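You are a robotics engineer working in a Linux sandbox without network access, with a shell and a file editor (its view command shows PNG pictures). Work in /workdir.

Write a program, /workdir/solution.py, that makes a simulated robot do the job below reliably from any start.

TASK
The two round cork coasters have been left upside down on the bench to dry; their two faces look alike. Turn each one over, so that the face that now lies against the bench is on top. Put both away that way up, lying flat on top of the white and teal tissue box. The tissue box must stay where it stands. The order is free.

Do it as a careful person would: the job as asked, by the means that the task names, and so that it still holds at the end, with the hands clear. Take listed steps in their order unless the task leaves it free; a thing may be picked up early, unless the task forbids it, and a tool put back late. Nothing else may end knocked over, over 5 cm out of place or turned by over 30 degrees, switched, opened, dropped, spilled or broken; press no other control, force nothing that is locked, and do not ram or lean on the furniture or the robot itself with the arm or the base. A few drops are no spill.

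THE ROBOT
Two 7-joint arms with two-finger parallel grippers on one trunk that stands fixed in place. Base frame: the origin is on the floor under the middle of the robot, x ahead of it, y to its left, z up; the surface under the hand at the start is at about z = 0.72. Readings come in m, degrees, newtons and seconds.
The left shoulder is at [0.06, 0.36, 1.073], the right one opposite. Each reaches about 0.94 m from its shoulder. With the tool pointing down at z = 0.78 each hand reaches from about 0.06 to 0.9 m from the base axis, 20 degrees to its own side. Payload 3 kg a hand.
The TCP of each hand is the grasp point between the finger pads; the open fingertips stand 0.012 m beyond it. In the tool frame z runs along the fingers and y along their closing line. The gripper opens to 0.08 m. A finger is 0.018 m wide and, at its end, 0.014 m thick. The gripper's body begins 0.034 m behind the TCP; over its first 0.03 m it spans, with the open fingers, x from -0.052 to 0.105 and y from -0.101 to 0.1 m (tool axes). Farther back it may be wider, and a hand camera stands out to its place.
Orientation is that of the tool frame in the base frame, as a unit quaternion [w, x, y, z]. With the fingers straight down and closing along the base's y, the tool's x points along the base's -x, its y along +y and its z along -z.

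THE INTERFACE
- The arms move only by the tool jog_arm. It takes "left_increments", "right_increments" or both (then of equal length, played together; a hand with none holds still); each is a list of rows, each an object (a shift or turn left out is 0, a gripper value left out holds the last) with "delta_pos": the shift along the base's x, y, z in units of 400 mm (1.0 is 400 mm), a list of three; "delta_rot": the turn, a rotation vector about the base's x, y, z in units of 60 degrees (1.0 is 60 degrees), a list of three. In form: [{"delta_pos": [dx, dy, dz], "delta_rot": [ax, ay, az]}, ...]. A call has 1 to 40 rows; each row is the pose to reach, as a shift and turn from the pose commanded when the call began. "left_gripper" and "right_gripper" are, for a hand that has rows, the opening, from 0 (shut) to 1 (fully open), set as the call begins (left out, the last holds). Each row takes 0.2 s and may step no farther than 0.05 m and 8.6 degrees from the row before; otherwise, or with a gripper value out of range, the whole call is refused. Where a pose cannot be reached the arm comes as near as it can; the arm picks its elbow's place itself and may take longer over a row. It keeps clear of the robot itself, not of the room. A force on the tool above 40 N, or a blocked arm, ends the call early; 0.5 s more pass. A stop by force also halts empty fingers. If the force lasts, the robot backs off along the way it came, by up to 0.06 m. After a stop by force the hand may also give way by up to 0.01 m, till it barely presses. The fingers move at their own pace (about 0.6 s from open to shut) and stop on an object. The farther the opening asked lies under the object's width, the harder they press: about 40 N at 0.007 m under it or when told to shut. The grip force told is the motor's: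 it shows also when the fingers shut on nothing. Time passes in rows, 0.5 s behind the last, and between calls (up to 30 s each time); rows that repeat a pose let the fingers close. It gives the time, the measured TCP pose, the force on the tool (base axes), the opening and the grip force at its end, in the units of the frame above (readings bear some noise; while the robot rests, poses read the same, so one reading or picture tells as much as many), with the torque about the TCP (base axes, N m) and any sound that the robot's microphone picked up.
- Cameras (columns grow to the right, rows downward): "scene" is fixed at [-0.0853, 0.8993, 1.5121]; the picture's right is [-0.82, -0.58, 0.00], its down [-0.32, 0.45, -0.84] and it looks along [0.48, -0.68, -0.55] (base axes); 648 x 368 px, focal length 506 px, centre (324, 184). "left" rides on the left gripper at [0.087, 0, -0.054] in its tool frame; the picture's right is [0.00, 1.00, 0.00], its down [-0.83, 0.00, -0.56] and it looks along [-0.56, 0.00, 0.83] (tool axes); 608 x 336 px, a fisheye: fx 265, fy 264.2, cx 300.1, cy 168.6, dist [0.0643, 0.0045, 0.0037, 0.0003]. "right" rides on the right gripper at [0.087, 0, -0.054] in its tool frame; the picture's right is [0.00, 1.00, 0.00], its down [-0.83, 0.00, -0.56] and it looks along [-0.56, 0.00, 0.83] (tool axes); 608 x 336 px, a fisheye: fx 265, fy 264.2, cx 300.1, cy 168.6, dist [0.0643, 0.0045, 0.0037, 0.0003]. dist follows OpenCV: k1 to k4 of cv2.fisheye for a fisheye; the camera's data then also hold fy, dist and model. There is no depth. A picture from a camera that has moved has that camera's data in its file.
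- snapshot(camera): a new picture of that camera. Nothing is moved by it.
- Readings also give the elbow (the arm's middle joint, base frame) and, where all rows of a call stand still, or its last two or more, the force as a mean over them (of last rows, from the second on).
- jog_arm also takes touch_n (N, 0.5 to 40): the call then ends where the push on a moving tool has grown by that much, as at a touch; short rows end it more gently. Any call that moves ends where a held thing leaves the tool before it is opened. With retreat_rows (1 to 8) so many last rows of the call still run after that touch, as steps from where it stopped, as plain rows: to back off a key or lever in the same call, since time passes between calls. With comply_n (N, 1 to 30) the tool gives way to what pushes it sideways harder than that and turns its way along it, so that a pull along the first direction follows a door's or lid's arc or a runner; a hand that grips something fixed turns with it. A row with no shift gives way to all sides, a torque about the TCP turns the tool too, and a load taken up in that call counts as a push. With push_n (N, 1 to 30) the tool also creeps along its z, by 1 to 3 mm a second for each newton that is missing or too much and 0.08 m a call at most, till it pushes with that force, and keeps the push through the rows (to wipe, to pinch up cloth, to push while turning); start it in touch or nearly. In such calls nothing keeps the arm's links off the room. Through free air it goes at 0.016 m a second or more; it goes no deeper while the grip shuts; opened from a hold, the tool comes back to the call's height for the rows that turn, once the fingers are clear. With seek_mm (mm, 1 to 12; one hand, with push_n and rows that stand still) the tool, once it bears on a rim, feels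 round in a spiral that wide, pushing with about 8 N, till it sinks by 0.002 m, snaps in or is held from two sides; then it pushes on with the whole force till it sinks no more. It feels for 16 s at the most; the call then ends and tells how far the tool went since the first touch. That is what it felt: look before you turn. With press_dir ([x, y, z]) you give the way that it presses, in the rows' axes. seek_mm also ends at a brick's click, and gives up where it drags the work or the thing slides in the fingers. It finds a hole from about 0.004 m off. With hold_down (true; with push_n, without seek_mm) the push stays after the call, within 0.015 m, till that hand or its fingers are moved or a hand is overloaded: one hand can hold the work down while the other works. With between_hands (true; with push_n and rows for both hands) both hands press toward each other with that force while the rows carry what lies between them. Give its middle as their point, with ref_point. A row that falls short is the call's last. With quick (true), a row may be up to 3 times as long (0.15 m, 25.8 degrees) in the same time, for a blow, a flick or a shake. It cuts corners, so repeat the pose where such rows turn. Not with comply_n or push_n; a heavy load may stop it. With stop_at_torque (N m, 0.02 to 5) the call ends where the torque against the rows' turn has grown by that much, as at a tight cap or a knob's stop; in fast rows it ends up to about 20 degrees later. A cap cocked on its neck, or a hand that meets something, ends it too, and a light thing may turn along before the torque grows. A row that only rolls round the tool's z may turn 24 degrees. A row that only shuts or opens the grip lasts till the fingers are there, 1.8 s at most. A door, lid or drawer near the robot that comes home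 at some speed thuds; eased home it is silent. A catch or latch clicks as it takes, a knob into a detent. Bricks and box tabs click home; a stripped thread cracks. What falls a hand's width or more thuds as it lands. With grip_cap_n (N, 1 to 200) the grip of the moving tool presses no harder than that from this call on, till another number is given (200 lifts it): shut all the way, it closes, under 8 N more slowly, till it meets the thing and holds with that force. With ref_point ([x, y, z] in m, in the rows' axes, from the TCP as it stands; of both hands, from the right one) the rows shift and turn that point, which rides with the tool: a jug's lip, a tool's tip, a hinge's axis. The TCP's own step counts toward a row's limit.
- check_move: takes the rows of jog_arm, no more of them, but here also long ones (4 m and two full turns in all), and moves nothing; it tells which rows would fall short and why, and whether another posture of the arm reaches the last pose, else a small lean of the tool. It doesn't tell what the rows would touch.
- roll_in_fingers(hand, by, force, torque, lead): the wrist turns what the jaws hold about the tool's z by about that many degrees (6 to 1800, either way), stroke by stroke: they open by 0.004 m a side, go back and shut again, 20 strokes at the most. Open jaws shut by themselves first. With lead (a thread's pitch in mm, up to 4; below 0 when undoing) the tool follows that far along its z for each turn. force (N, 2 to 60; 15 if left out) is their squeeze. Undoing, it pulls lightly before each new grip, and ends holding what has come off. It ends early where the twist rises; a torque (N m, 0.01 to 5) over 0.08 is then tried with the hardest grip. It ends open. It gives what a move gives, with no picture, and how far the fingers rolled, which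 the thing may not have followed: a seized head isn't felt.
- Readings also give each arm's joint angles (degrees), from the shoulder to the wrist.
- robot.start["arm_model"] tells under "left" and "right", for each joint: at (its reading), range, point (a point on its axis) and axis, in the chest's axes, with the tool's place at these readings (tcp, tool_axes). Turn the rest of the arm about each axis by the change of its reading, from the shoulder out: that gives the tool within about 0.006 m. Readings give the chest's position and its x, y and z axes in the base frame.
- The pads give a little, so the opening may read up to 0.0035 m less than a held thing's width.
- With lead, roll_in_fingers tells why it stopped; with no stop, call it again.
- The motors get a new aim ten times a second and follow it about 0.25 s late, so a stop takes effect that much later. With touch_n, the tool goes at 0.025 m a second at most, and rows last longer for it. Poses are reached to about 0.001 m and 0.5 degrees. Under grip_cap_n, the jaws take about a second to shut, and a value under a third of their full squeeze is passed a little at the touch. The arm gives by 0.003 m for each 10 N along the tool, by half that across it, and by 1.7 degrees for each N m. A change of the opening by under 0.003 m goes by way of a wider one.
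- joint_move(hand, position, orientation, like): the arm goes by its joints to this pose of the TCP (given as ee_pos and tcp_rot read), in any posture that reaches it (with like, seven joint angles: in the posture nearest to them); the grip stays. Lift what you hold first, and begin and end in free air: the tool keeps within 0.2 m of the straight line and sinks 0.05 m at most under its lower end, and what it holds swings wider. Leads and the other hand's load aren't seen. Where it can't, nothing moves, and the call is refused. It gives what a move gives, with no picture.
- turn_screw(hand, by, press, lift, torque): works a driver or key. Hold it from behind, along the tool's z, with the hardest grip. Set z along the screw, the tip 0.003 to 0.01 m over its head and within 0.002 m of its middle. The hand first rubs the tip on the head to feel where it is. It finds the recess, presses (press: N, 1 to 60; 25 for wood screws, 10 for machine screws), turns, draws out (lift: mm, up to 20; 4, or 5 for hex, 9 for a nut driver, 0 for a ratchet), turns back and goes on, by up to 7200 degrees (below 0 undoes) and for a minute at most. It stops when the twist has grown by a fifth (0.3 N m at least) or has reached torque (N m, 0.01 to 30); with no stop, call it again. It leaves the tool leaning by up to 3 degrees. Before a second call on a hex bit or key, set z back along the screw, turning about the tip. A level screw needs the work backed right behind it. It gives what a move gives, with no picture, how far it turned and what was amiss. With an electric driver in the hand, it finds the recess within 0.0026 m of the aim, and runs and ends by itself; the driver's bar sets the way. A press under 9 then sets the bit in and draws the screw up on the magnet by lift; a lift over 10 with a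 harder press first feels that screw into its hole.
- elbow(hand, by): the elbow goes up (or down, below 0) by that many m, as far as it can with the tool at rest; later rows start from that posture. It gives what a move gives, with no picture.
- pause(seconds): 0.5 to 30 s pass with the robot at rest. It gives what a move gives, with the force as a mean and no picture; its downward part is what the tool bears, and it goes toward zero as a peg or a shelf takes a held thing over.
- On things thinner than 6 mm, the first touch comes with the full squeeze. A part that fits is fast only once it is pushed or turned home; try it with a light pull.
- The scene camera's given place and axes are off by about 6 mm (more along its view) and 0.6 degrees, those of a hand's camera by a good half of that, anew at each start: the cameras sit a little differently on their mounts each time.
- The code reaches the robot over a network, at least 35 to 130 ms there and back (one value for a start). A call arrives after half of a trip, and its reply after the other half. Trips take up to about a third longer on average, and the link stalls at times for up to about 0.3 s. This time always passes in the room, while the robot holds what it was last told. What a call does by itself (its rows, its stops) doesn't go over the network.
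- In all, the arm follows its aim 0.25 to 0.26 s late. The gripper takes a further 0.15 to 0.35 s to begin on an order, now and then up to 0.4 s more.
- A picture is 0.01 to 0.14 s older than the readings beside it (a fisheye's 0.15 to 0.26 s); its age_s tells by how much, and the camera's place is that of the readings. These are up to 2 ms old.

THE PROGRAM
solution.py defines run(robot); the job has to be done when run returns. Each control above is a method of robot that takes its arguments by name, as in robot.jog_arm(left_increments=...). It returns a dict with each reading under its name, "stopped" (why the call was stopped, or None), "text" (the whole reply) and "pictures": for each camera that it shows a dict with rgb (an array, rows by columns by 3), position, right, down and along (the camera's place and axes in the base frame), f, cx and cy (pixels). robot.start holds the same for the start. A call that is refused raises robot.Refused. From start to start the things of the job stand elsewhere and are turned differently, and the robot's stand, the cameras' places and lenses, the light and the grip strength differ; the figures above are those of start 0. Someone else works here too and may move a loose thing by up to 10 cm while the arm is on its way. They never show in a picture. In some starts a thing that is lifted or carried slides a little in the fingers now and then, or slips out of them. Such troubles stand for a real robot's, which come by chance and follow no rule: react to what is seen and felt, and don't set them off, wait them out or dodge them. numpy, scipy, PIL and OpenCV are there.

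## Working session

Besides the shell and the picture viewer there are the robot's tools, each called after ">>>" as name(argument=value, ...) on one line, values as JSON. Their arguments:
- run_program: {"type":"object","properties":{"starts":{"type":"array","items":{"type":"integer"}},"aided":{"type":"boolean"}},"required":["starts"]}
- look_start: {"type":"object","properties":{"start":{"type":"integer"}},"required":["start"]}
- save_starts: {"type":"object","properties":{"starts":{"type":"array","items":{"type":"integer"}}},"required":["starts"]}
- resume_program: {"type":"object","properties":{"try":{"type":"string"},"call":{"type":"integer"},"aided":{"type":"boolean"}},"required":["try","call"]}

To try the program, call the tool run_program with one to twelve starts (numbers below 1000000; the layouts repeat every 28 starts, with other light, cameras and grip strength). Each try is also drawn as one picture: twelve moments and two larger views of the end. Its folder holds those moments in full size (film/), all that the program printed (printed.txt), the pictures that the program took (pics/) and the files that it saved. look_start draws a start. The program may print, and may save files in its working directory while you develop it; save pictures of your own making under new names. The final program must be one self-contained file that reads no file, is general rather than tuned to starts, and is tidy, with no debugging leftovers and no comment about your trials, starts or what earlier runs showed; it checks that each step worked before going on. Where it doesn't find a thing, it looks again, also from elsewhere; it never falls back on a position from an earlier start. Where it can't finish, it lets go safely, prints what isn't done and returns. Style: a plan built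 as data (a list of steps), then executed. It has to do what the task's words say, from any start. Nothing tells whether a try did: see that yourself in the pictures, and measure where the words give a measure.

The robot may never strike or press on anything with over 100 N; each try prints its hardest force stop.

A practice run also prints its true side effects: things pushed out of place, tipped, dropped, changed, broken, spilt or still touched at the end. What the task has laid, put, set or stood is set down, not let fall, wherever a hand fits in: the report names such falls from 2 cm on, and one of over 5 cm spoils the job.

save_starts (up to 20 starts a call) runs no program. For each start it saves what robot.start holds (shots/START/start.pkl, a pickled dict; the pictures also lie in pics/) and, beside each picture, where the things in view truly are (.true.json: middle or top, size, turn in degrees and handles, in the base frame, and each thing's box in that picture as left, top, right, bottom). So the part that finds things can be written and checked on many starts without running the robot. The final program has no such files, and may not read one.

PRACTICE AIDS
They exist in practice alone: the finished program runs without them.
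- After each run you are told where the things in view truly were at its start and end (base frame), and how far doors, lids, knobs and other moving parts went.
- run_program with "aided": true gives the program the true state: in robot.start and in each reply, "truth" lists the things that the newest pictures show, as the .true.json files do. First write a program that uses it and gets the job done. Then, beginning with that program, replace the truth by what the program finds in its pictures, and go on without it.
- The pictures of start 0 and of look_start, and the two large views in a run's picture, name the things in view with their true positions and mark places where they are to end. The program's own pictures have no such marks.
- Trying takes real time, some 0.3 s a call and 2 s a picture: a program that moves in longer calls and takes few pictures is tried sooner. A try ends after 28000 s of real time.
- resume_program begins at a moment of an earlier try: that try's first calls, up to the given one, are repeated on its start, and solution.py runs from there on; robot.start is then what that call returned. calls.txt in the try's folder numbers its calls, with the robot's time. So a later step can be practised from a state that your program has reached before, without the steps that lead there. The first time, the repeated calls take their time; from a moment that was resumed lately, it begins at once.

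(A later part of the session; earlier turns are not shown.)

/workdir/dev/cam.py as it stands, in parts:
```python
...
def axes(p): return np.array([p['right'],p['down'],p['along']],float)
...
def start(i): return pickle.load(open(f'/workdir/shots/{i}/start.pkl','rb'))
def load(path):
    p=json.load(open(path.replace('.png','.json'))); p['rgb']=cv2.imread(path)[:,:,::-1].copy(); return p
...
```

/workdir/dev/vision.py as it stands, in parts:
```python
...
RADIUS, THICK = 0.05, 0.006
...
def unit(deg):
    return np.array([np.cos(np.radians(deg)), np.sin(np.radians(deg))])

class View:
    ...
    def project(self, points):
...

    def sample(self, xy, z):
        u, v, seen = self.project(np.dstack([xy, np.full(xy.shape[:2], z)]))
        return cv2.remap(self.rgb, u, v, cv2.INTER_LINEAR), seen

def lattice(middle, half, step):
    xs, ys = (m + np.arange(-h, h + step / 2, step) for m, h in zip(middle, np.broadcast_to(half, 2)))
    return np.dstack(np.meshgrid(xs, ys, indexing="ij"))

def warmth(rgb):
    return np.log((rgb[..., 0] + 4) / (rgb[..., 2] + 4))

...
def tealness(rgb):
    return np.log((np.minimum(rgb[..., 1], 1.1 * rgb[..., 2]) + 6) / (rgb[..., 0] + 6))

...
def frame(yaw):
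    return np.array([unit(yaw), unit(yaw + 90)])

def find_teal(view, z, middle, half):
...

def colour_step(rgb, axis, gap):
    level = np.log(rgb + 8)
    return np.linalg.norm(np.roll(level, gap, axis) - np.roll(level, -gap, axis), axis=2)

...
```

View /workdir/view/a.png

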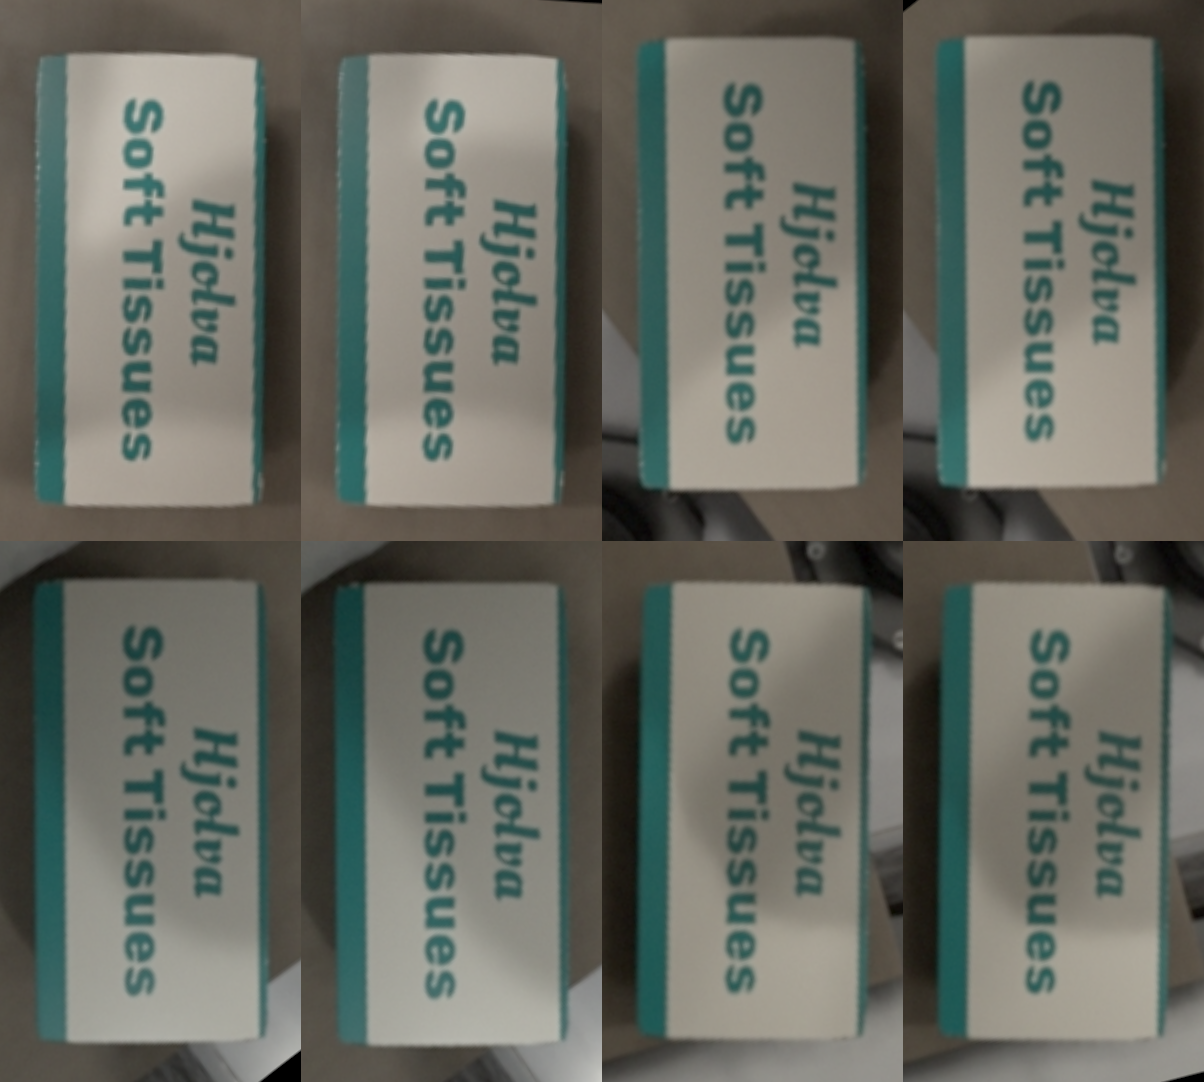

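```bash
cd /workdir/dev; python3 - <<'EOF'
s=open('vision.py').read()
s=s[:s.index('def colour_step')]
s=s.replace('''    def sample(self, xy, z):
        u, v, seen = self.project(np.dstack([xy, np.full(xy.shape[:2], z)]))
''','''    def sample(self, xy, z):
        return self.sample_at(np.dstack([xy, np.full(xy.shape[:2], z)]))

    def sample_at(self, points):
        u, v, seen = self.project(points)
''')
s+='''
FIELD = np.array([0.227, 0.094]); FIELD_SHIFT=0.005

def rise(image, axis, gap):
    return np.roll(image, -gap, axis) - np.roll(image, gap, axis)

def fit_box(view, z, middle):
    step = 0.003
    local = lattice((0, 0), 0.2, step)
    along, across = np.round(FIELD / step / 2).astype(int)
    best = (-1,)
    for yaw in range(0, 180, 2):
        xy = middle + local @ frame(yaw)
        rgb, seen = view.sample(xy, z)
        white = np.log(rgb[..., 0] + 8)
        ends = cv2.blur(np.clip(rise(white, 0, 1), -0.5, 0.5) * seen, (2 * across, 1))
        sides = cv2.blur(np.clip(rise(white, 1, 1), -0.5, 0.5) * seen, (1, 2 * along))
        score = (np.roll(ends, along, 0) - np.roll(ends, -along, 0) + np.roll(sides, across, 1) - np.roll(sides, -across, 1)) / 2
        peak = np.unravel_index(score.argmax(), score.shape)
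        best = max(best, (score[peak], yaw, tuple(xy[peak])))
    score, yaw, middle = best
    normals = np.repeat([(1, 0), (-1, 0), (0, 1), (0, -1)], 30, axis=0)
    border = (normals + normals[:, ::-1] * np.tile(np.linspace(-0.9, 0.9, 30), 4)[:, None]) * FIELD / 2
    outward = np.arange(-0.008, 0.008, 0.0004)
    rgb, seen = view.sample(middle + (border[:, None] + normals[:, None] * outward[:, None]) @ frame(yaw), z)
    red = cv2.blur(rgb[..., 0], (3, 1))
    fall = (red[:, :-6] - red[:, 6:]) / (red.max(1, keepdims=True) + 4)
    good = seen.all(1) & (fall.max(1) > 0.15)
    points = middle + (border + normals * outward[fall.argmax(1) + 3][:, None]) @ frame(yaw)

    def misfit(p):
        off = (((points - p[:2]) @ frame(p[2]).T - border * p[3]) * normals).sum(1)
        return np.append(off[good], 0.05 * (p[3] - 1))

    fit = least_squares(misfit, [*middle, yaw, 1.0], loss="cauchy", f_scale=0.0007, x_scale=[1, 1, 500, 10])
    middle, yaw, scale = fit.x[:2], fit.x[2], fit.x[3]
    band = lattice((0, FIELD[1] / 2 + 0.009), (0.1, 0.003), 0.002)
    teal = [np.median(tealness(view.sample(middle + side * band @ frame(yaw), z)[0])) for side in (1, -1)]
    middle = middle + np.sign(teal[0] - teal[1]) * FIELD_SHIFT * unit(yaw + 90)
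    return middle, yaw, scale, score, np.sum(np.abs(fit.fun[:-1]) < 0.0015) / len(border), teal

def find_edge(view, z, middle, half):
    local = lattice((0, 0), half, 0.001)
    best = (0,)
    for yaw in np.arange(-6, 6.1, 0.5):
        xy = middle + local @ frame(yaw)
        rgb, seen = view.sample(xy, z)
        step = np.linalg.norm(rise(np.log(cv2.blur(rgb, (5, 1)) + 8), 0, 2), axis=2)
        score = np.percentile(step * (seen & np.roll(seen, 2, 0) & np.roll(seen, -2, 0)), 40, axis=1)
        score[:2] = score[-2:] = 0
        if score.max() > best[0]:
            best = (score.max(), yaw, score, xy)
    top, yaw, score, xy = best
    last = np.flatnonzero(score > 0.5 * top)[-1]
    rows = np.arange(max(last - 5, 0), min(last + 2, len(score)))
    row = rows[score[rows].argmax()]
    return xy[row].mean(0), yaw, top, np.sort(score[np.abs(np.arange(len(score))-row)>8])[-1]

def held_middle(view, tcp, axes):
    camera = (view.place - tcp) @ axes
    bearings = np.radians(np.arange(-2, 70, 0.4))
    rays = np.stack([-np.sin(bearings), 0 * bearings, np.cos(bearings)], 1)
    aside = np.arange(-0.09, 0.09, 0.002)
    points = camera * [1, 0, 1] + 0.085 * (rays[:, None] + aside[:, None] * np.array([0, 1, 0]))
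    rgb, seen = view.sample_at(tcp + points @ axes.T)
    tone = warmth(cv2.GaussianBlur(rgb, (0, 0), 1))
    own = np.percentile(tone[(bearings > 0.8) & (bearings < 1.05)], 85)
    width = (tone > own - 0.3).sum(1) * 0.002
    seen = seen.all(1)
    tries = lattice((0, 0.035), (0.05, 0.03), 0.0005).reshape(-1, 2)
    to_middle = tries - camera[::2]
    ahead = to_middle @ rays[seen][:, ::2].T
    inside = RADIUS ** 2 - (to_middle ** 2).sum(1, keepdims=True) + ahead ** 2
    model = (inside > 0) * THICK / np.maximum(ahead - np.sqrt(np.abs(inside)), 0.02)
    cost = np.minimum(np.abs(model - width[seen]), 0.04).mean(1)
    return tries[cost.argmin()], cost.min(), own, width, model[cost.argmin()], tone
'''
open('vision.py','w').write(s)
EOF
cat > t2.py <<'EOF'
from vision import *; import cam, json, time, pickle
from base import side
np.set_printoptions(precision=1,suppress=True,linewidth=200)
def box(n,p,b):
        v=View(p); t0=time.time()
        m=find_teal(v,0.792,(0.55,0.25),(0.3,0.4)); c,yaw,scale,sc,q,teal=fit_box(v,0.792,m)
        print(n,f'score {sc:.2f} q {q:.2f} yaw {(yaw-b["yaw"]+90)%180-90:.1f} scale {scale:.3f}',(np.array(c)-b['centre'][:2])@frame(b['yaw']).T*1000,np.array(teal),round(time.time()-t0,2))
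for s in (0,8,10,23):
    d=pickle.load(open(f'../runs/008_start{s}/data.pkl','rb'))
    for k in ('L0','L1','L2'):
        p,T=d[k]; box((s,k),p,[t for t in T if t['name']=='tissue box'][0])
    print('edge',[np.round(x,4).tolist() for x in find_edge(View(d['R0'][0]),0.72,np.array([0.45,-0.12]),(0.17,0.15))])
print('near edge',[np.round(x,4).tolist() for x in find_edge(View(cam.load('../runs/007_start0/pics/011_right.png')),0.72,np.array([0.38,-0.13]),(0.02,0.14))])
for i in range(0,28,2):
    box(i,cam.start(i)['pictures']['left'],[t for t in json.load(open(f'../shots/{i}/pics/000_left.true.json'))['things'] if t['name']=='tissue box'][0])
ims=[]
for n,tcp,q in (('025',[0.373, -0.13, 0.7537],[0.405, 0.58, 0.58, 0.404]),('028',[0.4765, -0.0988, 0.8494],[0.405, 0.58, 0.58, 0.404]),('035',[0.4785, -0.0993, 0.8491],[-0.404, 0.58, -0.579, 0.406]),('040',[0.5337, 0.158, 0.8657],[-0.572, 0.818, 0.05, -0.036]),('042',[0.5331, 0.1583, 0.8255],[-0.572, 0.818, 0.05, -0.036])):
    r=held_middle(View(cam.load(f'../runs/007_start0/pics/{n}_left.png')),np.array(tcp),Rotation.from_quat(q,scalar_first=True).as_matrix())
    print(n,r[0]*1000,round(r[1],4),round(r[2],2),r[3][::12]*1000,r[4][::12]*1000); ims.append(np.clip(r[5]*200,0,255))
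cv2.imwrite('../view/a.png',cv2.resize(np.hstack(ims),None,fx=2,fy=2))
EOF
python3 t2.py
```

```text
(0, 'L0') score 0.97 q 0.99 yaw -0.4 scale 0.996 [-2.4  1.8] [ 0.8 -0.3] 0.34
(0, 'L1') score 0.96 q 1.00 yaw -0.4 scale 0.996 [-1.8  1.5] [ 0.7 -0.3] 0.2
(0, 'L2') score 0.96 q 0.99 yaw -0.4 scale 0.995 [1.8 2.8] [ 0.7 -0.3] 0.2
edge [[0.377, -0.12], 0.0, 1.0032000541687012, 0.09939999878406525]
(8, 'L0') score 0.98 q 1.00 yaw 0.4 scale 0.997 [0.  1.5] [ 1.  -0.3] 0.2
(8, 'L1') score 0.97 q 1.00 yaw 0.5 scale 0.995 [1.3 2.3] [ 0.8 -0.3] 0.2
(8, 'L2') score 0.98 q 1.00 yaw 0.5 scale 0.994 [2.6 0.5] [ 0.8 -0.3] 0.2
edge [[0.478, -0.1205], -1.0, 0.3677999973297119, 0.21850000321865082]
(10, 'L0') score 0.99 q 1.00 yaw 0.3 scale 1.021 [ 1.9 -0.5] [-0.1  1.3] 0.2
(10, 'L1') score 0.97 q 0.99 yaw 0.3 scale 1.019 [2.2 0. ] [-0.1  1. ] 0.2
(10, 'L2') score 0.98 q 1.00 yaw 0.3 scale 1.018 [ 0.1 -3.3] [-0.1  1.1] 0.21
edge [[0.475, -0.12], 0.0, 0.3228999972343445, 0.17270000278949738]
(23, 'L0') score 0.72 q 0.71 yaw -0.6 scale 1.004 [ 2.4 -0.6] [-0.   0.8] 0.21
(23, 'L1') score 0.92 q 0.96 yaw -0.7 scale 1.005 [2.5 0.7] [-0.   1.1] 0.21
(23, 'L2') score 0.93 q 0.99 yaw -0.7 scale 1.005 [-1.1 -1. ] [-0.  1.] 0.21
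edge [[0.381, -0.12], 0.0, 0.9049000144004822, 0.1200999990105629]
near edge [[0.379, -0.13], 0.0, 0.4124999940395355, 0.07329999655485153]
0 score 0.94 q 0.89 yaw -0.5 scale 0.993 [-2.   2.3] [ 0.9 -0.2] 0.22
2 score 0.84 q 0.74 yaw 0.0 scale 1.028 [-6.9 -5.1] [-0.2  1.5] 0.21
4 score 0.60 q 0.62 yaw 0.5 scale 0.990 [2.2 3.3] [ 1. -0.] 0.2
6 score 0.73 q 0.25 yaw 23.7 scale 1.000 [139.6 -87.8] [ 0. -0.] 0.2
8 score 0.98 q 1.00 yaw 0.4 scale 0.996 [1.4 0.8] [ 1.2 -0.3] 0.2
10 score 0.91 q 1.00 yaw 0.2 scale 1.027 [4.9 0.6] [-0.2  1.4] 0.2
12 score 0.70 q 0.90 yaw -0.4 scale 1.038 [-5.7 -2.7] [ 1.  -0.1] 0.21
14 score 0.62 q 0.63 yaw -0.1 scale 1.033 [-8.6 -1.9] [0.  1.3] 0.21
16 score 0.88 q 1.00 yaw -0.2 scale 0.986 [ 6.3 -0.5] [ 1.4 -0.2] 0.2
18 score 0.78 q 0.82 yaw 0.2 scale 1.021 [-4.1  1.5] [-0.1  1.6] 0.2
20 score 0.77 q 1.00 yaw 0.8 scale 1.029 [-2.2  0.8] [-0.1  1.4] 0.16
22 score 0.69 q 0.37 yaw -84.8 scale 1.000 [-171.8 -158.9] [-0.2 -0. ] 0.14
24 score 0.99 q 1.00 yaw -0.3 scale 1.003 [-0.9  3.9] [ 1.3 -0. ] 0.13
26 score 0.92 q 0.93 yaw -0.4 scale 1.011 [ 4.1 -4.4] [ 1.4 -0.1] 0.14
025 [12.  5.] 0.0169 0.92 [  0.   0.   0.   0.   0.  82. 134. 132. 146. 132. 108. 116. 102.  78.  56.] [  0.    0.    0.    0.    0.   97.9 112.1 121.8 128.8 133.6 136.5 137.5 136.8 134.2 129.6]
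028 [-4.  37.5] 0.0061 0.9 [  0.   0.   0.   0.   0.  44.  68. 116.  78.  82.  78.  80.  90.  78.  50.] [ 0.   0.   0.   0.   0.  58.5 67.9 73.  76.1 77.6 77.7 76.4 73.6 68.9 60.7]
035 [-2.  36.5] 0.0065 0.82 [ 0.  4.  0.  0.  0. 38. 64. 72. 78. 82. 88. 88. 96. 90. 56.] [ 0.   0.   0.   0.   0.  59.8 68.6 73.6 76.7 78.1 78.2 76.8 73.9 69.1 60.7]
040 [-7.5 39. ] 0.0053 1.04 [ 0.  0.  0.  0.  0.  0. 52. 58. 64. 68. 76. 72. 88. 72. 48.] [ 0.   0.   0.   0.   0.   0.  61.9 67.3 70.5 72.1 72.4 71.2 68.6 64.1 55.8]
042 [-10.   42.5] 0.0044 1.05 [ 0.  0.  0.  0.  0.  0. 54. 60. 64. 68. 70. 74. 88. 68. 46.] [ 0.   0.   0.   0.   0.   0.  58.9 64.3 67.3 68.9 69.  67.9 65.2 60.6 50.9][ WARN:0@19.780] global loadsave.cpp:1063 imwrite_ Unsupported depth image for selected encoder is fallbacked to CV_8U.
```

View /workdir/view/a.png

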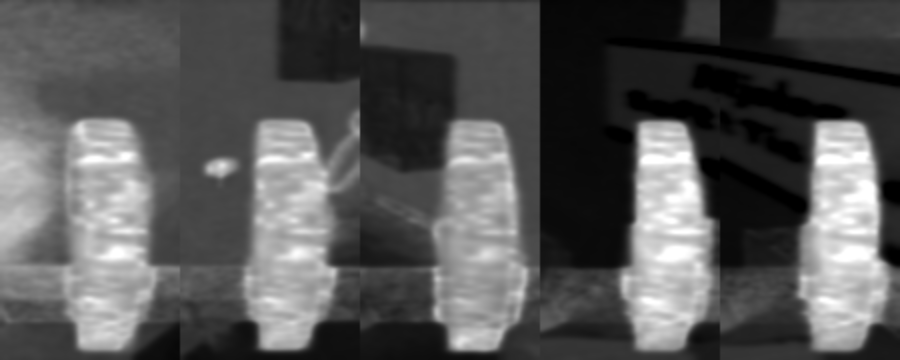

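```bash
cd /workdir; ls; ls dev runs; cat dev/base.py; cat dev/e4.py
```

```text
dev
pics
runs
shots
solution.py
start0
view
dev:
base.py
cam.py
e1.py
e2.py
e3.py
e4.py
e5.py
kin.py
last.sh
mk.sh
t1.py
t2.py
tex.py
vision.py

runs:
003_start0
004_start0
005_start9
006_start9
007_start0
008_start0
008_start10
008_start23
008_start8
import numpy as np, cv2, pickle
from scipy.spatial.transform import Rotation as Rot
np.set_printoptions(precision=4,suppress=True,linewidth=200)
def unit(h): return np.array([np.cos(np.radians(h)),np.sin(np.radians(h)),0.0])
UP=np.array([0,0,1.0])
def side(heading,pitch,cam):
    b=np.radians(pitch); z=unit(heading)*np.cos(b)-UP*np.sin(b); x=cam*unit(heading+90)
    return np.array([x,np.cross(z,x),z]).T
def down(heading=0,back=0):
    b=np.radians(back); z=-UP*np.cos(b)-unit(heading)*np.sin(b); y=unit(heading+90)
    return np.array([np.cross(y,z),y,z]).T
class Rig:
    def __init__(s,robot): s.robot=robot; s.last=robot.start; s.cmd={}
    def pose(s,h):
        w,x,y,z=s.last[h+'_tcp_rot']; return np.array(s.last[h+'_ee_pos']),Rot.from_quat([x,y,z,w]).as_matrix()
    def show(s,h,tag=''):
        l=s.last; print(tag,h,'t',l['time'],l[h+'_ee_pos'],l[h+'_tcp_rot'],'F',l[h+'_wrist_force'],'w',l[h+'_grip_width'],l[h+'_grasp_force'],l[h+'_joint angles'])
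    def go(s,h,way,speed=0.2,turn=40,grip=None,settle=0,**kw):
        p,R=s.cmd.get(h) or s.pose(h); base=(p,R); poses=[]
        for p1,R1 in way:
            p1=p if p1 is None else np.array(p1,float); R1=R if R1 is None else R1
            rv=Rot.from_matrix(R1@R.T).as_rotvec()
            n=int(max(1,np.ceil(np.linalg.norm(p1-p)/speed/0.2),np.ceil(np.degrees(np.linalg.norm(rv))/turn/0.2)))
            ts=np.arange(1,n+1)/n
            if n>1 and speed>0.05: ts=np.cumsum([1/3,2/3]+[1]*(n-1)+[0.6,0.3,0.1]); ts/=ts[-1]
            poses+=[(p+(p1-p)*t,Rot.from_rotvec(rv*t).as_matrix()@R) for t in ts]
            p,R=p1,R1
        poses+=[poses[-1]]*settle
        while poses:
            p0,R0=base; rows=[]
            while poses and len(rows)<40:
                rv=Rot.from_matrix(poses[0][1]@R0.T).as_rotvec(degrees=True)
                if np.linalg.norm(rv)>165: break
                rows.append({'delta_pos':((poses[0][0]-p0)/0.4).tolist(),'delta_rot':(rv/60).tolist()}); base=poses.pop(0)
            a={h+'_increments':rows}
            if grip is not None: a[h+'_gripper']=grip
            s.last=s.robot.jog_arm(**a,**kw)
            extra=[l for l in s.last['text'].split('\n') if not l.startswith(('left_','right_','time','chest','left joints','right joints','stops so'))]
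            if extra: print('   !!',extra)
            if s.last['stopped']: break
        s.cmd[h]=None if s.last['stopped'] or 'push_n' in kw else base
        s.show(h); return s.last['stopped']
    def snap(s,c):
        r=s.robot.snapshot(camera=c); s.last['truth']=r.get('truth',[]); return r['pictures'][c]
    def things(s,name): return [t for t in s.last['truth'] if t['name']==name]
    def tell(s):
        print('      truth',[(t['name'],t['centre'],t['yaw'],t['tilt']) for t in s.last.get('truth',[]) if t['name'] in('coaster','tissue box')])
class Abort(Exception): pass
def run(robot):
    try: job(robot)
    except Abort: print('abort')
def job(robot):
    g=Rig(robot); Z=0.72
    def go(*a,**k):
        if g.go(*a,**k) and 'touch_n' not in k: g.snap('right'); g.tell(); raise Abort
    edge=[t for t in g.last['truth'] if 'handles' in t][0]['handles'][0][0]+0.013
    def coasters(): g.snap('right'); g.tell(); return sorted([np.array(t['centre']) for t in g.things('coaster')],key=lambda c:np.linalg.norm(c-g.pose('right')[0]))
    c=min(coasters(),key=lambda c:c[1])
    for k in range(2):
        go('right',[([c[0]+0.065,c[1],0.77],down(0,0))],grip=0.6,settle=1); c2=coasters()[0]
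        if np.linalg.norm(c2-c)<0.003: break
        c=c2
    go('right',[([c[0]+0.065,c[1],0.7345],down(0,0))],speed=0.03,settle=2)
    go('right',[([edge+0.016+0.0523,c[1],0.7345],None)],speed=0.04,settle=2); coasters()
    go('right',[([edge+0.075,c[1],0.737],None),([edge+0.075,c[1],0.76],None)],speed=0.04)
    go('right',[([edge+0.07,c[1],0.82],down(0,25))],settle=2); c=coasters()[0]
    go('right',[([edge+0.17,-0.35,0.92],down(0,45))])
    B=20; R=side(0,B,1); zt=R[:,2]
    far=np.array([c[0]+0.05,c[1],Z]); up=np.cross(zt,[0,1,0])
    tcp=far+0.003*up-zt*(0.1-0.026+0.012)+[0.011,0,0.001]
    go('left',[([0.45,0.15,0.97],None),([edge-0.03,c[1]+0.05,0.9],R)])
    go('left',[(tcp+[-0.035,0,0.08],R),(tcp+[-0.035,0,0],R)],speed=0.1,settle=2); g.snap('left'); g.snap('right'); g.snap('scene')
    go('left',[(tcp,R)],speed=0.03,settle=2); g.snap('left'); g.snap('right'); g.tell()
    go('left',[(None,None)],grip=0,settle=5); g.snap('right'); g.tell(); g.snap('left')
    go('left',[(tcp+[0,0,0.08],R),([edge+0.1,-0.1,0.85],R)],speed=0.1,settle=2); g.snap('left'); g.snap('right'); g.tell()
    go('left',[(None,Rot.from_rotvec(zt*np.radians(90)).as_matrix()@R)]); g.snap('right'); g.tell()
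    go('left',[(None,side(0,B,-1))]); g.snap('right'); g.tell(); g.snap('left'); g.snap('scene')
    box=[t for t in robot.start['truth'] if t['name']=='tissue box'][0]; bc=np.array(box['centre']); bc[2]=0.792
    n=(box['yaw']-30)%90+30; end=round((n-box['yaw'])/90)%2==0; h=np.clip(n,50,100)
    spot=bc-unit(n)*((0.116 if end else 0.059)-0.018)+(0 if end else 0.055*unit(n+90))
    R=side(h,B,-1); zt=R[:,2]; up=np.cross(zt,unit(h+90)); print('place',n,end,spot)
    tcp=spot+0.05*unit(h)+0.003*up-zt*0.088+0.001*UP
    go('right',[([edge+0.17,-0.35,0.95],down(0,0))])
    go('left',[(tcp+[0,0,0.04],R)],settle=2); g.snap('left'); g.tell()
    go('left',[(tcp,R)],speed=0.03,settle=2); g.snap('left'); g.tell(); g.snap('scene')
    for w in (0.3,0.6,1): go('left',[(None,None)],grip=w,settle=1); g.snap('left'); g.tell()
    go('left',[(tcp-0.006*UP,R),(tcp-0.006*UP-0.04*unit(h),R)],speed=0.04);  g.snap('left'); g.tell()
    go('left',[(tcp+0.1*UP-0.04*unit(h),R)]);  g.snap('left'); g.tell()
```

```bash
cd /workdir; cat dev/vision.py; cat dev/tex.py; cat dev/cam.py; cat dev/kin.py
```

```text
import cv2
import numpy as np
from scipy.optimize import least_squares
from scipy.spatial.transform import Rotation

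RADIUS, THICK = 0.05, 0.006
BOX_LENGTH, BOX_WIDTH, BOX_HEIGHT = 0.232, 0.118, 0.072

def unit(deg):
    return np.array([np.cos(np.radians(deg)), np.sin(np.radians(deg))])

class View:
    def __init__(self, picture, shift=np.zeros(3)):
        self.picture = picture
        self.axes = np.array([picture[k] for k in ("right", "down", "along")], float)
        self.place = np.array(picture["position"], float) + shift @ self.axes
        self.rgb = np.asarray(picture["rgb"], np.float32)

    def project(self, points):
        pic = self.picture
        q = (np.asarray(points, float) - self.place) @ self.axes.T
        off_axis = np.maximum(np.hypot(q[..., 0], q[..., 1]), 1e-9)
        angle = np.arctan2(off_axis, q[..., 2])
        if "dist" in pic:
            spread = angle * np.polyval([*pic["dist"][::-1], 1.0], angle ** 2)
        else:
            spread = np.tan(np.minimum(angle, 1.5))
        u = pic["cx"] + pic["f"] * q[..., 0] * spread / off_axis
        v = pic["cy"] + pic.get("fy", pic["f"]) * q[..., 1] * spread / off_axis
        rows, cols = self.rgb.shape[:2]
        seen = (angle < 1.08) & (u > 1) & (u < cols - 2) & (v > 1) & (v < rows - 2)
        return u.astype(np.float32), v.astype(np.float32), seen

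    def sample(self, xy, z):
        return self.sample_at(np.dstack([xy, np.full(xy.shape[:2], z)]))

    def sample_at(self, points):
        u, v, seen = self.project(points)
        return cv2.remap(self.rgb, u, v, cv2.INTER_LINEAR), seen

def lattice(middle, half, step):
    xs, ys = (m + np.arange(-h, h + step / 2, step) for m, h in zip(middle, np.broadcast_to(half, 2)))
    return np.dstack(np.meshgrid(xs, ys, indexing="ij"))

def warmth(rgb):
    return np.log((rgb[..., 0] + 4) / (rgb[..., 2] + 4))

def fit_disc(view, middle, z):
    rays = np.array([unit(a) for a in range(0, 360, 4)])
    radius = RADIUS
    for reach in (0.014, 0.005):
        radii = radius + np.arange(-reach - 0.004, reach + 0.004, 0.0004)
        rgb, seen = view.sample(middle + rays[:, None] * radii[:, None], z)
        tone = cv2.blur(rgb[..., 0] - rgb[..., 2], (10, 1)) / (rgb[:, :5, 0].mean(1, keepdims=True) + 4)
        fall = tone[:, :-10] - tone[:, 10:]
        at = fall.argmax(1)
        good = seen.all(1) & (fall.max(1) > 0.1)
        if good.sum() < 25:
            return None
        rim = (middle + rays * radii[at + 5][:, None] - rays*0.0002)[good]
        fit = least_squares(lambda c: np.append(np.hypot(*(rim - c[:2]).T) - c[2], 0.3 * (c[2] - RADIUS)),
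                            [*middle, radius], loss="cauchy", f_scale=0.001)
        middle, radius = fit.x[:2], fit.x[2]
    return middle, radius, np.sum(np.abs(fit.fun[:-1]) < 0.0015) / len(rays)

def find_discs(view, z, middle, half):
    step = 0.002
    xy = lattice(middle, half, step)
    rgb, seen = view.sample(xy, z)
    tone = warmth(cv2.GaussianBlur(rgb, (0, 0), 1))
    if not seen.any():
        return []
    cork = (seen & (tone > np.percentile(tone[seen], 40) + 0.27)).astype(np.float32)
    distance = np.hypot(*lattice((0, 0), RADIUS + 0.014, step).T)
    inner, outer = distance < RADIUS - 0.003, (distance > RADIUS + 0.004) & (distance < RADIUS + 0.014)
    score = cv2.filter2D(cork, -1, inner / inner.sum() - 0.7 * outer / outer.sum(), borderType=cv2.BORDER_CONSTANT)
    found = []
    for _ in range(4):
        peak = np.unravel_index(score.argmax(), score.shape)
        if score[peak] < 0.4:
            break
        disc = fit_disc(view, xy[peak], z)
        if disc:
            found.append((*disc, score[peak]))
        score[np.hypot(*(xy - xy[peak]).transpose(2, 0, 1)) < 0.045] = 0
    return found


def tealness(rgb):
    return np.log((np.minimum(rgb[..., 1], 1.1 * rgb[..., 2]) + 6) / (rgb[..., 0] + 6))

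def teal_mask(rgb, seen):
    tone = tealness(rgb)
    bright = seen & (rgb[..., 0] >= np.percentile(rgb[..., 0][seen], 90))
    return seen & (tone > np.median(tone[bright]) + 0.3)

def frame(yaw):
    return np.array([unit(yaw), unit(yaw + 90)])

def find_teal(view, z, middle, half):
    xy = lattice(middle, half, 0.003)
    rgb, seen = view.sample(xy, z)
    teal = teal_mask(rgb, seen)
    crowd = cv2.blur(teal.astype(np.float32), (50, 50))
    if crowd.max() < 0.03:
        return None
    peak = xy[np.unravel_index(crowd.argmax(), crowd.shape)]
    near = xy[teal & (np.linalg.norm(xy - peak, axis=2) < 0.2)]
    return np.percentile(near, (2, 98), axis=0).mean(0)


FIELD = np.array([0.227, 0.094]); FIELD_SHIFT=0.005

def rise(image, axis, gap):
    return np.roll(image, -gap, axis) - np.roll(image, gap, axis)

def fit_box(view, z, middle):
    step = 0.003
    local = lattice((0, 0), 0.2, step)
    along, across = np.round(FIELD / step / 2).astype(int)
    best = (-1,)
    for yaw in range(0, 180, 2):
        xy = middle + local @ frame(yaw)
        rgb, seen = view.sample(xy, z)
        white = np.log(rgb[..., 0] + 8)
        ends = cv2.blur(np.clip(rise(white, 0, 1), -0.5, 0.5) * seen, (2 * across, 1))
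        sides = cv2.blur(np.clip(rise(white, 1, 1), -0.5, 0.5) * seen, (1, 2 * along))
        score = (np.roll(ends, along, 0) - np.roll(ends, -along, 0) + np.roll(sides, across, 1) - np.roll(sides, -across, 1)) / 2
        peak = np.unravel_index(score.argmax(), score.shape)
        best = max(best, (score[peak], yaw, tuple(xy[peak])))
    score, yaw, middle = best
    normals = np.repeat([(1, 0), (-1, 0), (0, 1), (0, -1)], 30, axis=0)
    border = (normals + normals[:, ::-1] * np.tile(np.linspace(-0.9, 0.9, 30), 4)[:, None]) * FIELD / 2
    outward = np.arange(-0.008, 0.008, 0.0004)
    rgb, seen = view.sample(middle + (border[:, None] + normals[:, None] * outward[:, None]) @ frame(yaw), z)
    red = cv2.blur(rgb[..., 0], (3, 1))
    fall = (red[:, :-6] - red[:, 6:]) / (red.max(1, keepdims=True) + 4)
    good = seen.all(1) & (fall.max(1) > 0.15)
    points = middle + (border + normals * outward[fall.argmax(1) + 3][:, None]) @ frame(yaw)

    def misfit(p):
        off = (((points - p[:2]) @ frame(p[2]).T - border * p[3]) * normals).sum(1)
        return np.append(off[good], 0.05 * (p[3] - 1))

    fit = least_squares(misfit, [*middle, yaw, 1.0], loss="cauchy", f_scale=0.0007, x_scale=[1, 1, 500, 10])
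    middle, yaw, scale = fit.x[:2], fit.x[2], fit.x[3]
    band = lattice((0, FIELD[1] / 2 + 0.009), (0.1, 0.003), 0.002)
    teal = [np.median(tealness(view.sample(middle + side * band @ frame(yaw), z)[0])) for side in (1, -1)]
    middle = middle + np.sign(teal[0] - teal[1]) * FIELD_SHIFT * unit(yaw + 90)
    return middle, yaw, scale, score, np.sum(np.abs(fit.fun[:-1]) < 0.0015) / len(border), teal

def find_edge(view, z, middle, half):
    local = lattice((0, 0), half, 0.001)
    best = (0,)
    for yaw in np.arange(-6, 6.1, 0.5):
        xy = middle + local @ frame(yaw)
        rgb, seen = view.sample(xy, z)
        step = np.linalg.norm(rise(np.log(cv2.blur(rgb, (5, 1)) + 8), 0, 2), axis=2)
        score = np.percentile(step * (seen & np.roll(seen, 2, 0) & np.roll(seen, -2, 0)), 40, axis=1)
        score[:2] = score[-2:] = 0
        if score.max() > best[0]:
            best = (score.max(), yaw, score, xy)
    top, yaw, score, xy = best
    last = np.flatnonzero(score > 0.5 * top)[-1]
    rows = np.arange(max(last - 5, 0), min(last + 2, len(score)))
    row = rows[score[rows].argmax()]
    return xy[row].mean(0), yaw, top, np.sort(score[np.abs(np.arange(len(score))-row)>8])[-1]

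def held_middle(view, tcp, axes):
    camera = (view.place - tcp) @ axes
    bearings = np.radians(np.arange(-2, 70, 0.4))
    rays = np.stack([-np.sin(bearings), 0 * bearings, np.cos(bearings)], 1)
    aside = np.arange(-0.09, 0.09, 0.002)
    points = camera * [1, 0, 1] + 0.085 * (rays[:, None] + aside[:, None] * np.array([0, 1, 0]))
    rgb, seen = view.sample_at(tcp + points @ axes.T)
    tone = warmth(cv2.GaussianBlur(rgb, (0, 0), 1))
    own = np.percentile(tone[(bearings > 0.8) & (bearings < 1.05)], 85)
    width = (tone > own - 0.3).sum(1) * 0.002
    seen = seen.all(1)
    tries = lattice((0, 0.035), (0.05, 0.03), 0.0005).reshape(-1, 2)
    to_middle = tries - camera[::2]
    ahead = to_middle @ rays[seen][:, ::2].T
    inside = RADIUS ** 2 - (to_middle ** 2).sum(1, keepdims=True) + ahead ** 2
    model = (inside > 0) * THICK / np.maximum(ahead - np.sqrt(np.abs(inside)), 0.02)
    cost = np.minimum(np.abs(model - width[seen]), 0.04).mean(1)
    return tries[cost.argmin()], cost.min(), own, width, model[cost.argmin()], tone
from cam import *
def patch(p,c,z):
    im=ortho(p,z,c[0]-0.06,c[0]+0.06,c[1]-0.06,c[1]+0.06,0.0005)[:240,:240]
    g=np.log(im.astype(np.float32).mean(2)+3)
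    return im,cv2.GaussianBlur(g,(0,0),1.5)-cv2.GaussianBlur(g,(0,0),5)
def match(a,b):
    best=[]
    for ang in np.arange(0,360,2):
        r=cv2.warpAffine(a,cv2.getRotationMatrix2D((120,120),ang,1),(240,240))
        best.append(cv2.matchTemplate(b[45:195,45:195],r[62:178,62:178],cv2.TM_CCOEFF_NORMED).max())
    return round(float(max(best)),2),2*int(np.argmax(best))
if __name__=='__main__':
    d='../runs/007_start0/pics/'
    A=patch(load(d+'011_right.png'),(0.393,-0.13),0.726)
    B=patch(load(d+'054_left.png'),(0.53,0.182),0.798)
    C=patch(load('../runs/003_start0/pics/009_right.png'),(0.587,-0.009),0.726)
    D=patch(load(d+'001_right.png'),(0.582,-0.13),0.726)
    for n,X in (('flipped',B),('other',C),('same far',D)): print(n,match(A[1],X[1]),'mirror',match(A[1][:,::-1].copy(),X[1]))
    cv2.imwrite('../view/b.png',cv2.resize(gamma(np.hstack([A[0],B[0],C[0]]),0.7),None,fx=2,fy=2)[:,:,::-1])
import numpy as np, cv2, pickle, json
def axes(p): return np.array([p['right'],p['down'],p['along']],float)
def project(p,P):
    P=np.asarray(P,float); q=(P-np.asarray(p['position']))@axes(p).T
    if 'dist' in p:
        r=np.hypot(q[...,0],q[...,1]); th=np.arctan2(r,q[...,2]); k=p['dist']; t2=th*th
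        td=th*(1+t2*(k[0]+t2*(k[1]+t2*(k[2]+t2*k[3])))); s=td/np.maximum(r,1e-9)
        return np.stack([p['cx']+p['f']*q[...,0]*s,p['cy']+p['fy']*q[...,1]*s],-1)
    return np.stack([p['cx']+p['f']*q[...,0]/q[...,2],p['cy']+p['f']*q[...,1]/q[...,2]],-1)
def rays(p,uv):
    uv=np.asarray(uv,float)
    x=(uv[...,0]-p['cx'])/p['f']; y=(uv[...,1]-p['cy'])/p.get('fy',p['f'])
    if 'dist' in p:
        td=np.hypot(x,y); th=td.copy(); k=p['dist']
        for _ in range(12):
            t2=th*th; th=td/(1+t2*(k[0]+t2*(k[1]+t2*(k[2]+t2*k[3]))))
        s=np.sin(th)/np.maximum(td,1e-9); q=np.stack([x*s,y*s,np.cos(th)],-1)
    else:
        q=np.stack([x,y,np.ones_like(x)],-1); q/=np.linalg.norm(q,axis=-1,keepdims=True)
    return q@axes(p)
def ortho(p,z,x0,x1,y0,y1,res):
    xs=np.arange(x1,x0,-res); ys=np.arange(y1,y0,-res)
    X,Y=np.meshgrid(xs,ys,indexing='ij'); P=np.stack([X,Y,np.full_like(X,z)],-1)
    uv=project(p,P).astype(np.float32)
    return cv2.remap(p['rgb'],uv[...,0],uv[...,1],cv2.INTER_LINEAR)
def grid(im,x1,y1,res,step=0.1):
    im=im.copy()
    for x in np.arange(-0.5,1.5,step):
        r=int(round((x1-x)/res)); cv2.line(im,(0,r),(im.shape[1],r),(255,255,0),1); cv2.putText(im,f'{x:.1f}',(2,r-2),0,0.4,(255,255,0))
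    for y in np.arange(-1,1,step):
        c=int(round((y1-y)/res)); cv2.line(im,(c,0),(c,im.shape[0]),(255,255,0),1); cv2.putText(im,f'{y:.1f}',(c+2,12),0,0.4,(255,255,0))
    return im
def start(i): return pickle.load(open(f'/workdir/shots/{i}/start.pkl','rb'))
def load(path):
    p=json.load(open(path.replace('.png','.json'))); p['rgb']=cv2.imread(path)[:,:,::-1].copy(); return p
def gamma(im,g=0.6): return (255*(im/255.)**g).astype(np.uint8)
import numpy as np
from scipy.spatial.transform import Rotation as Rot
def rod(a,t):
    K=np.array([[0,-a[2],a[1]],[a[2],0,-a[0]],[-a[1],a[0],0]]); return np.eye(3)+np.sin(t)*K+(1-np.cos(t))*K@K
class Kin:
    def __init__(s,start,hand):
        m=start['arm_model'][hand]; c=np.array(start['chest position'])
        s.at=np.array(m['at']); s.rng=np.array(m['range']); s.pt=np.array(m['point'])+c
        s.ax=np.array(m['axis']); s.ax/=np.linalg.norm(s.ax,axis=1,keepdims=True)
        s.tcp=np.array(m['tcp'])+c; s.R=np.array(m['tool_axes']).T
    def fk(s,q):
        R=np.eye(3); t=np.zeros(3); P=[];A=[]
        for i in range(7):
            P.append(R@s.pt[i]+t); A.append(R@s.ax[i])
            r=rod(s.ax[i],np.radians(q[i]-s.at[i])); t=t+R@(s.pt[i]-r@s.pt[i]); R=R@r
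        return R@s.tcp+t,R@s.R,np.array(P),np.array(A)
    def ik(s,p,R,q0,it=60,center=0.05):
        q=np.array(q0,float); mid=s.rng.mean(1); half=(s.rng[:,1]-s.rng[:,0])/2
        for k in range(it):
            pp,RR,P,A=s.fk(q)
            e=np.r_[p-pp,0.3*Rot.from_matrix(R@RR.T).as_rotvec()]
            J=np.vstack([np.cross(A,pp-P).T,0.3*A.T])
            Ji=J.T@np.linalg.inv(J@J.T+1e-4*np.eye(6))
            u=(q-mid)/half; g=-center*u**5*4 if k<it-10 else 0*u
            d=Ji@e+(np.eye(7)-Ji@J)@g; d*=min(1,0.3/max(abs(d).max(),1e-9))
            q=np.clip(q+np.degrees(d),s.rng[:,0],s.rng[:,1])
        return q,np.linalg.norm(e)
def side(heading,pitch,cam):
    h=np.radians(heading);b=np.radians(pitch)
    z=np.array([np.cos(h)*np.cos(b),np.sin(h)*np.cos(b),-np.sin(b)]); x=cam*np.array([-np.sin(h),np.cos(h),0])
    return np.array([x,np.cross(z,x),z]).T
```

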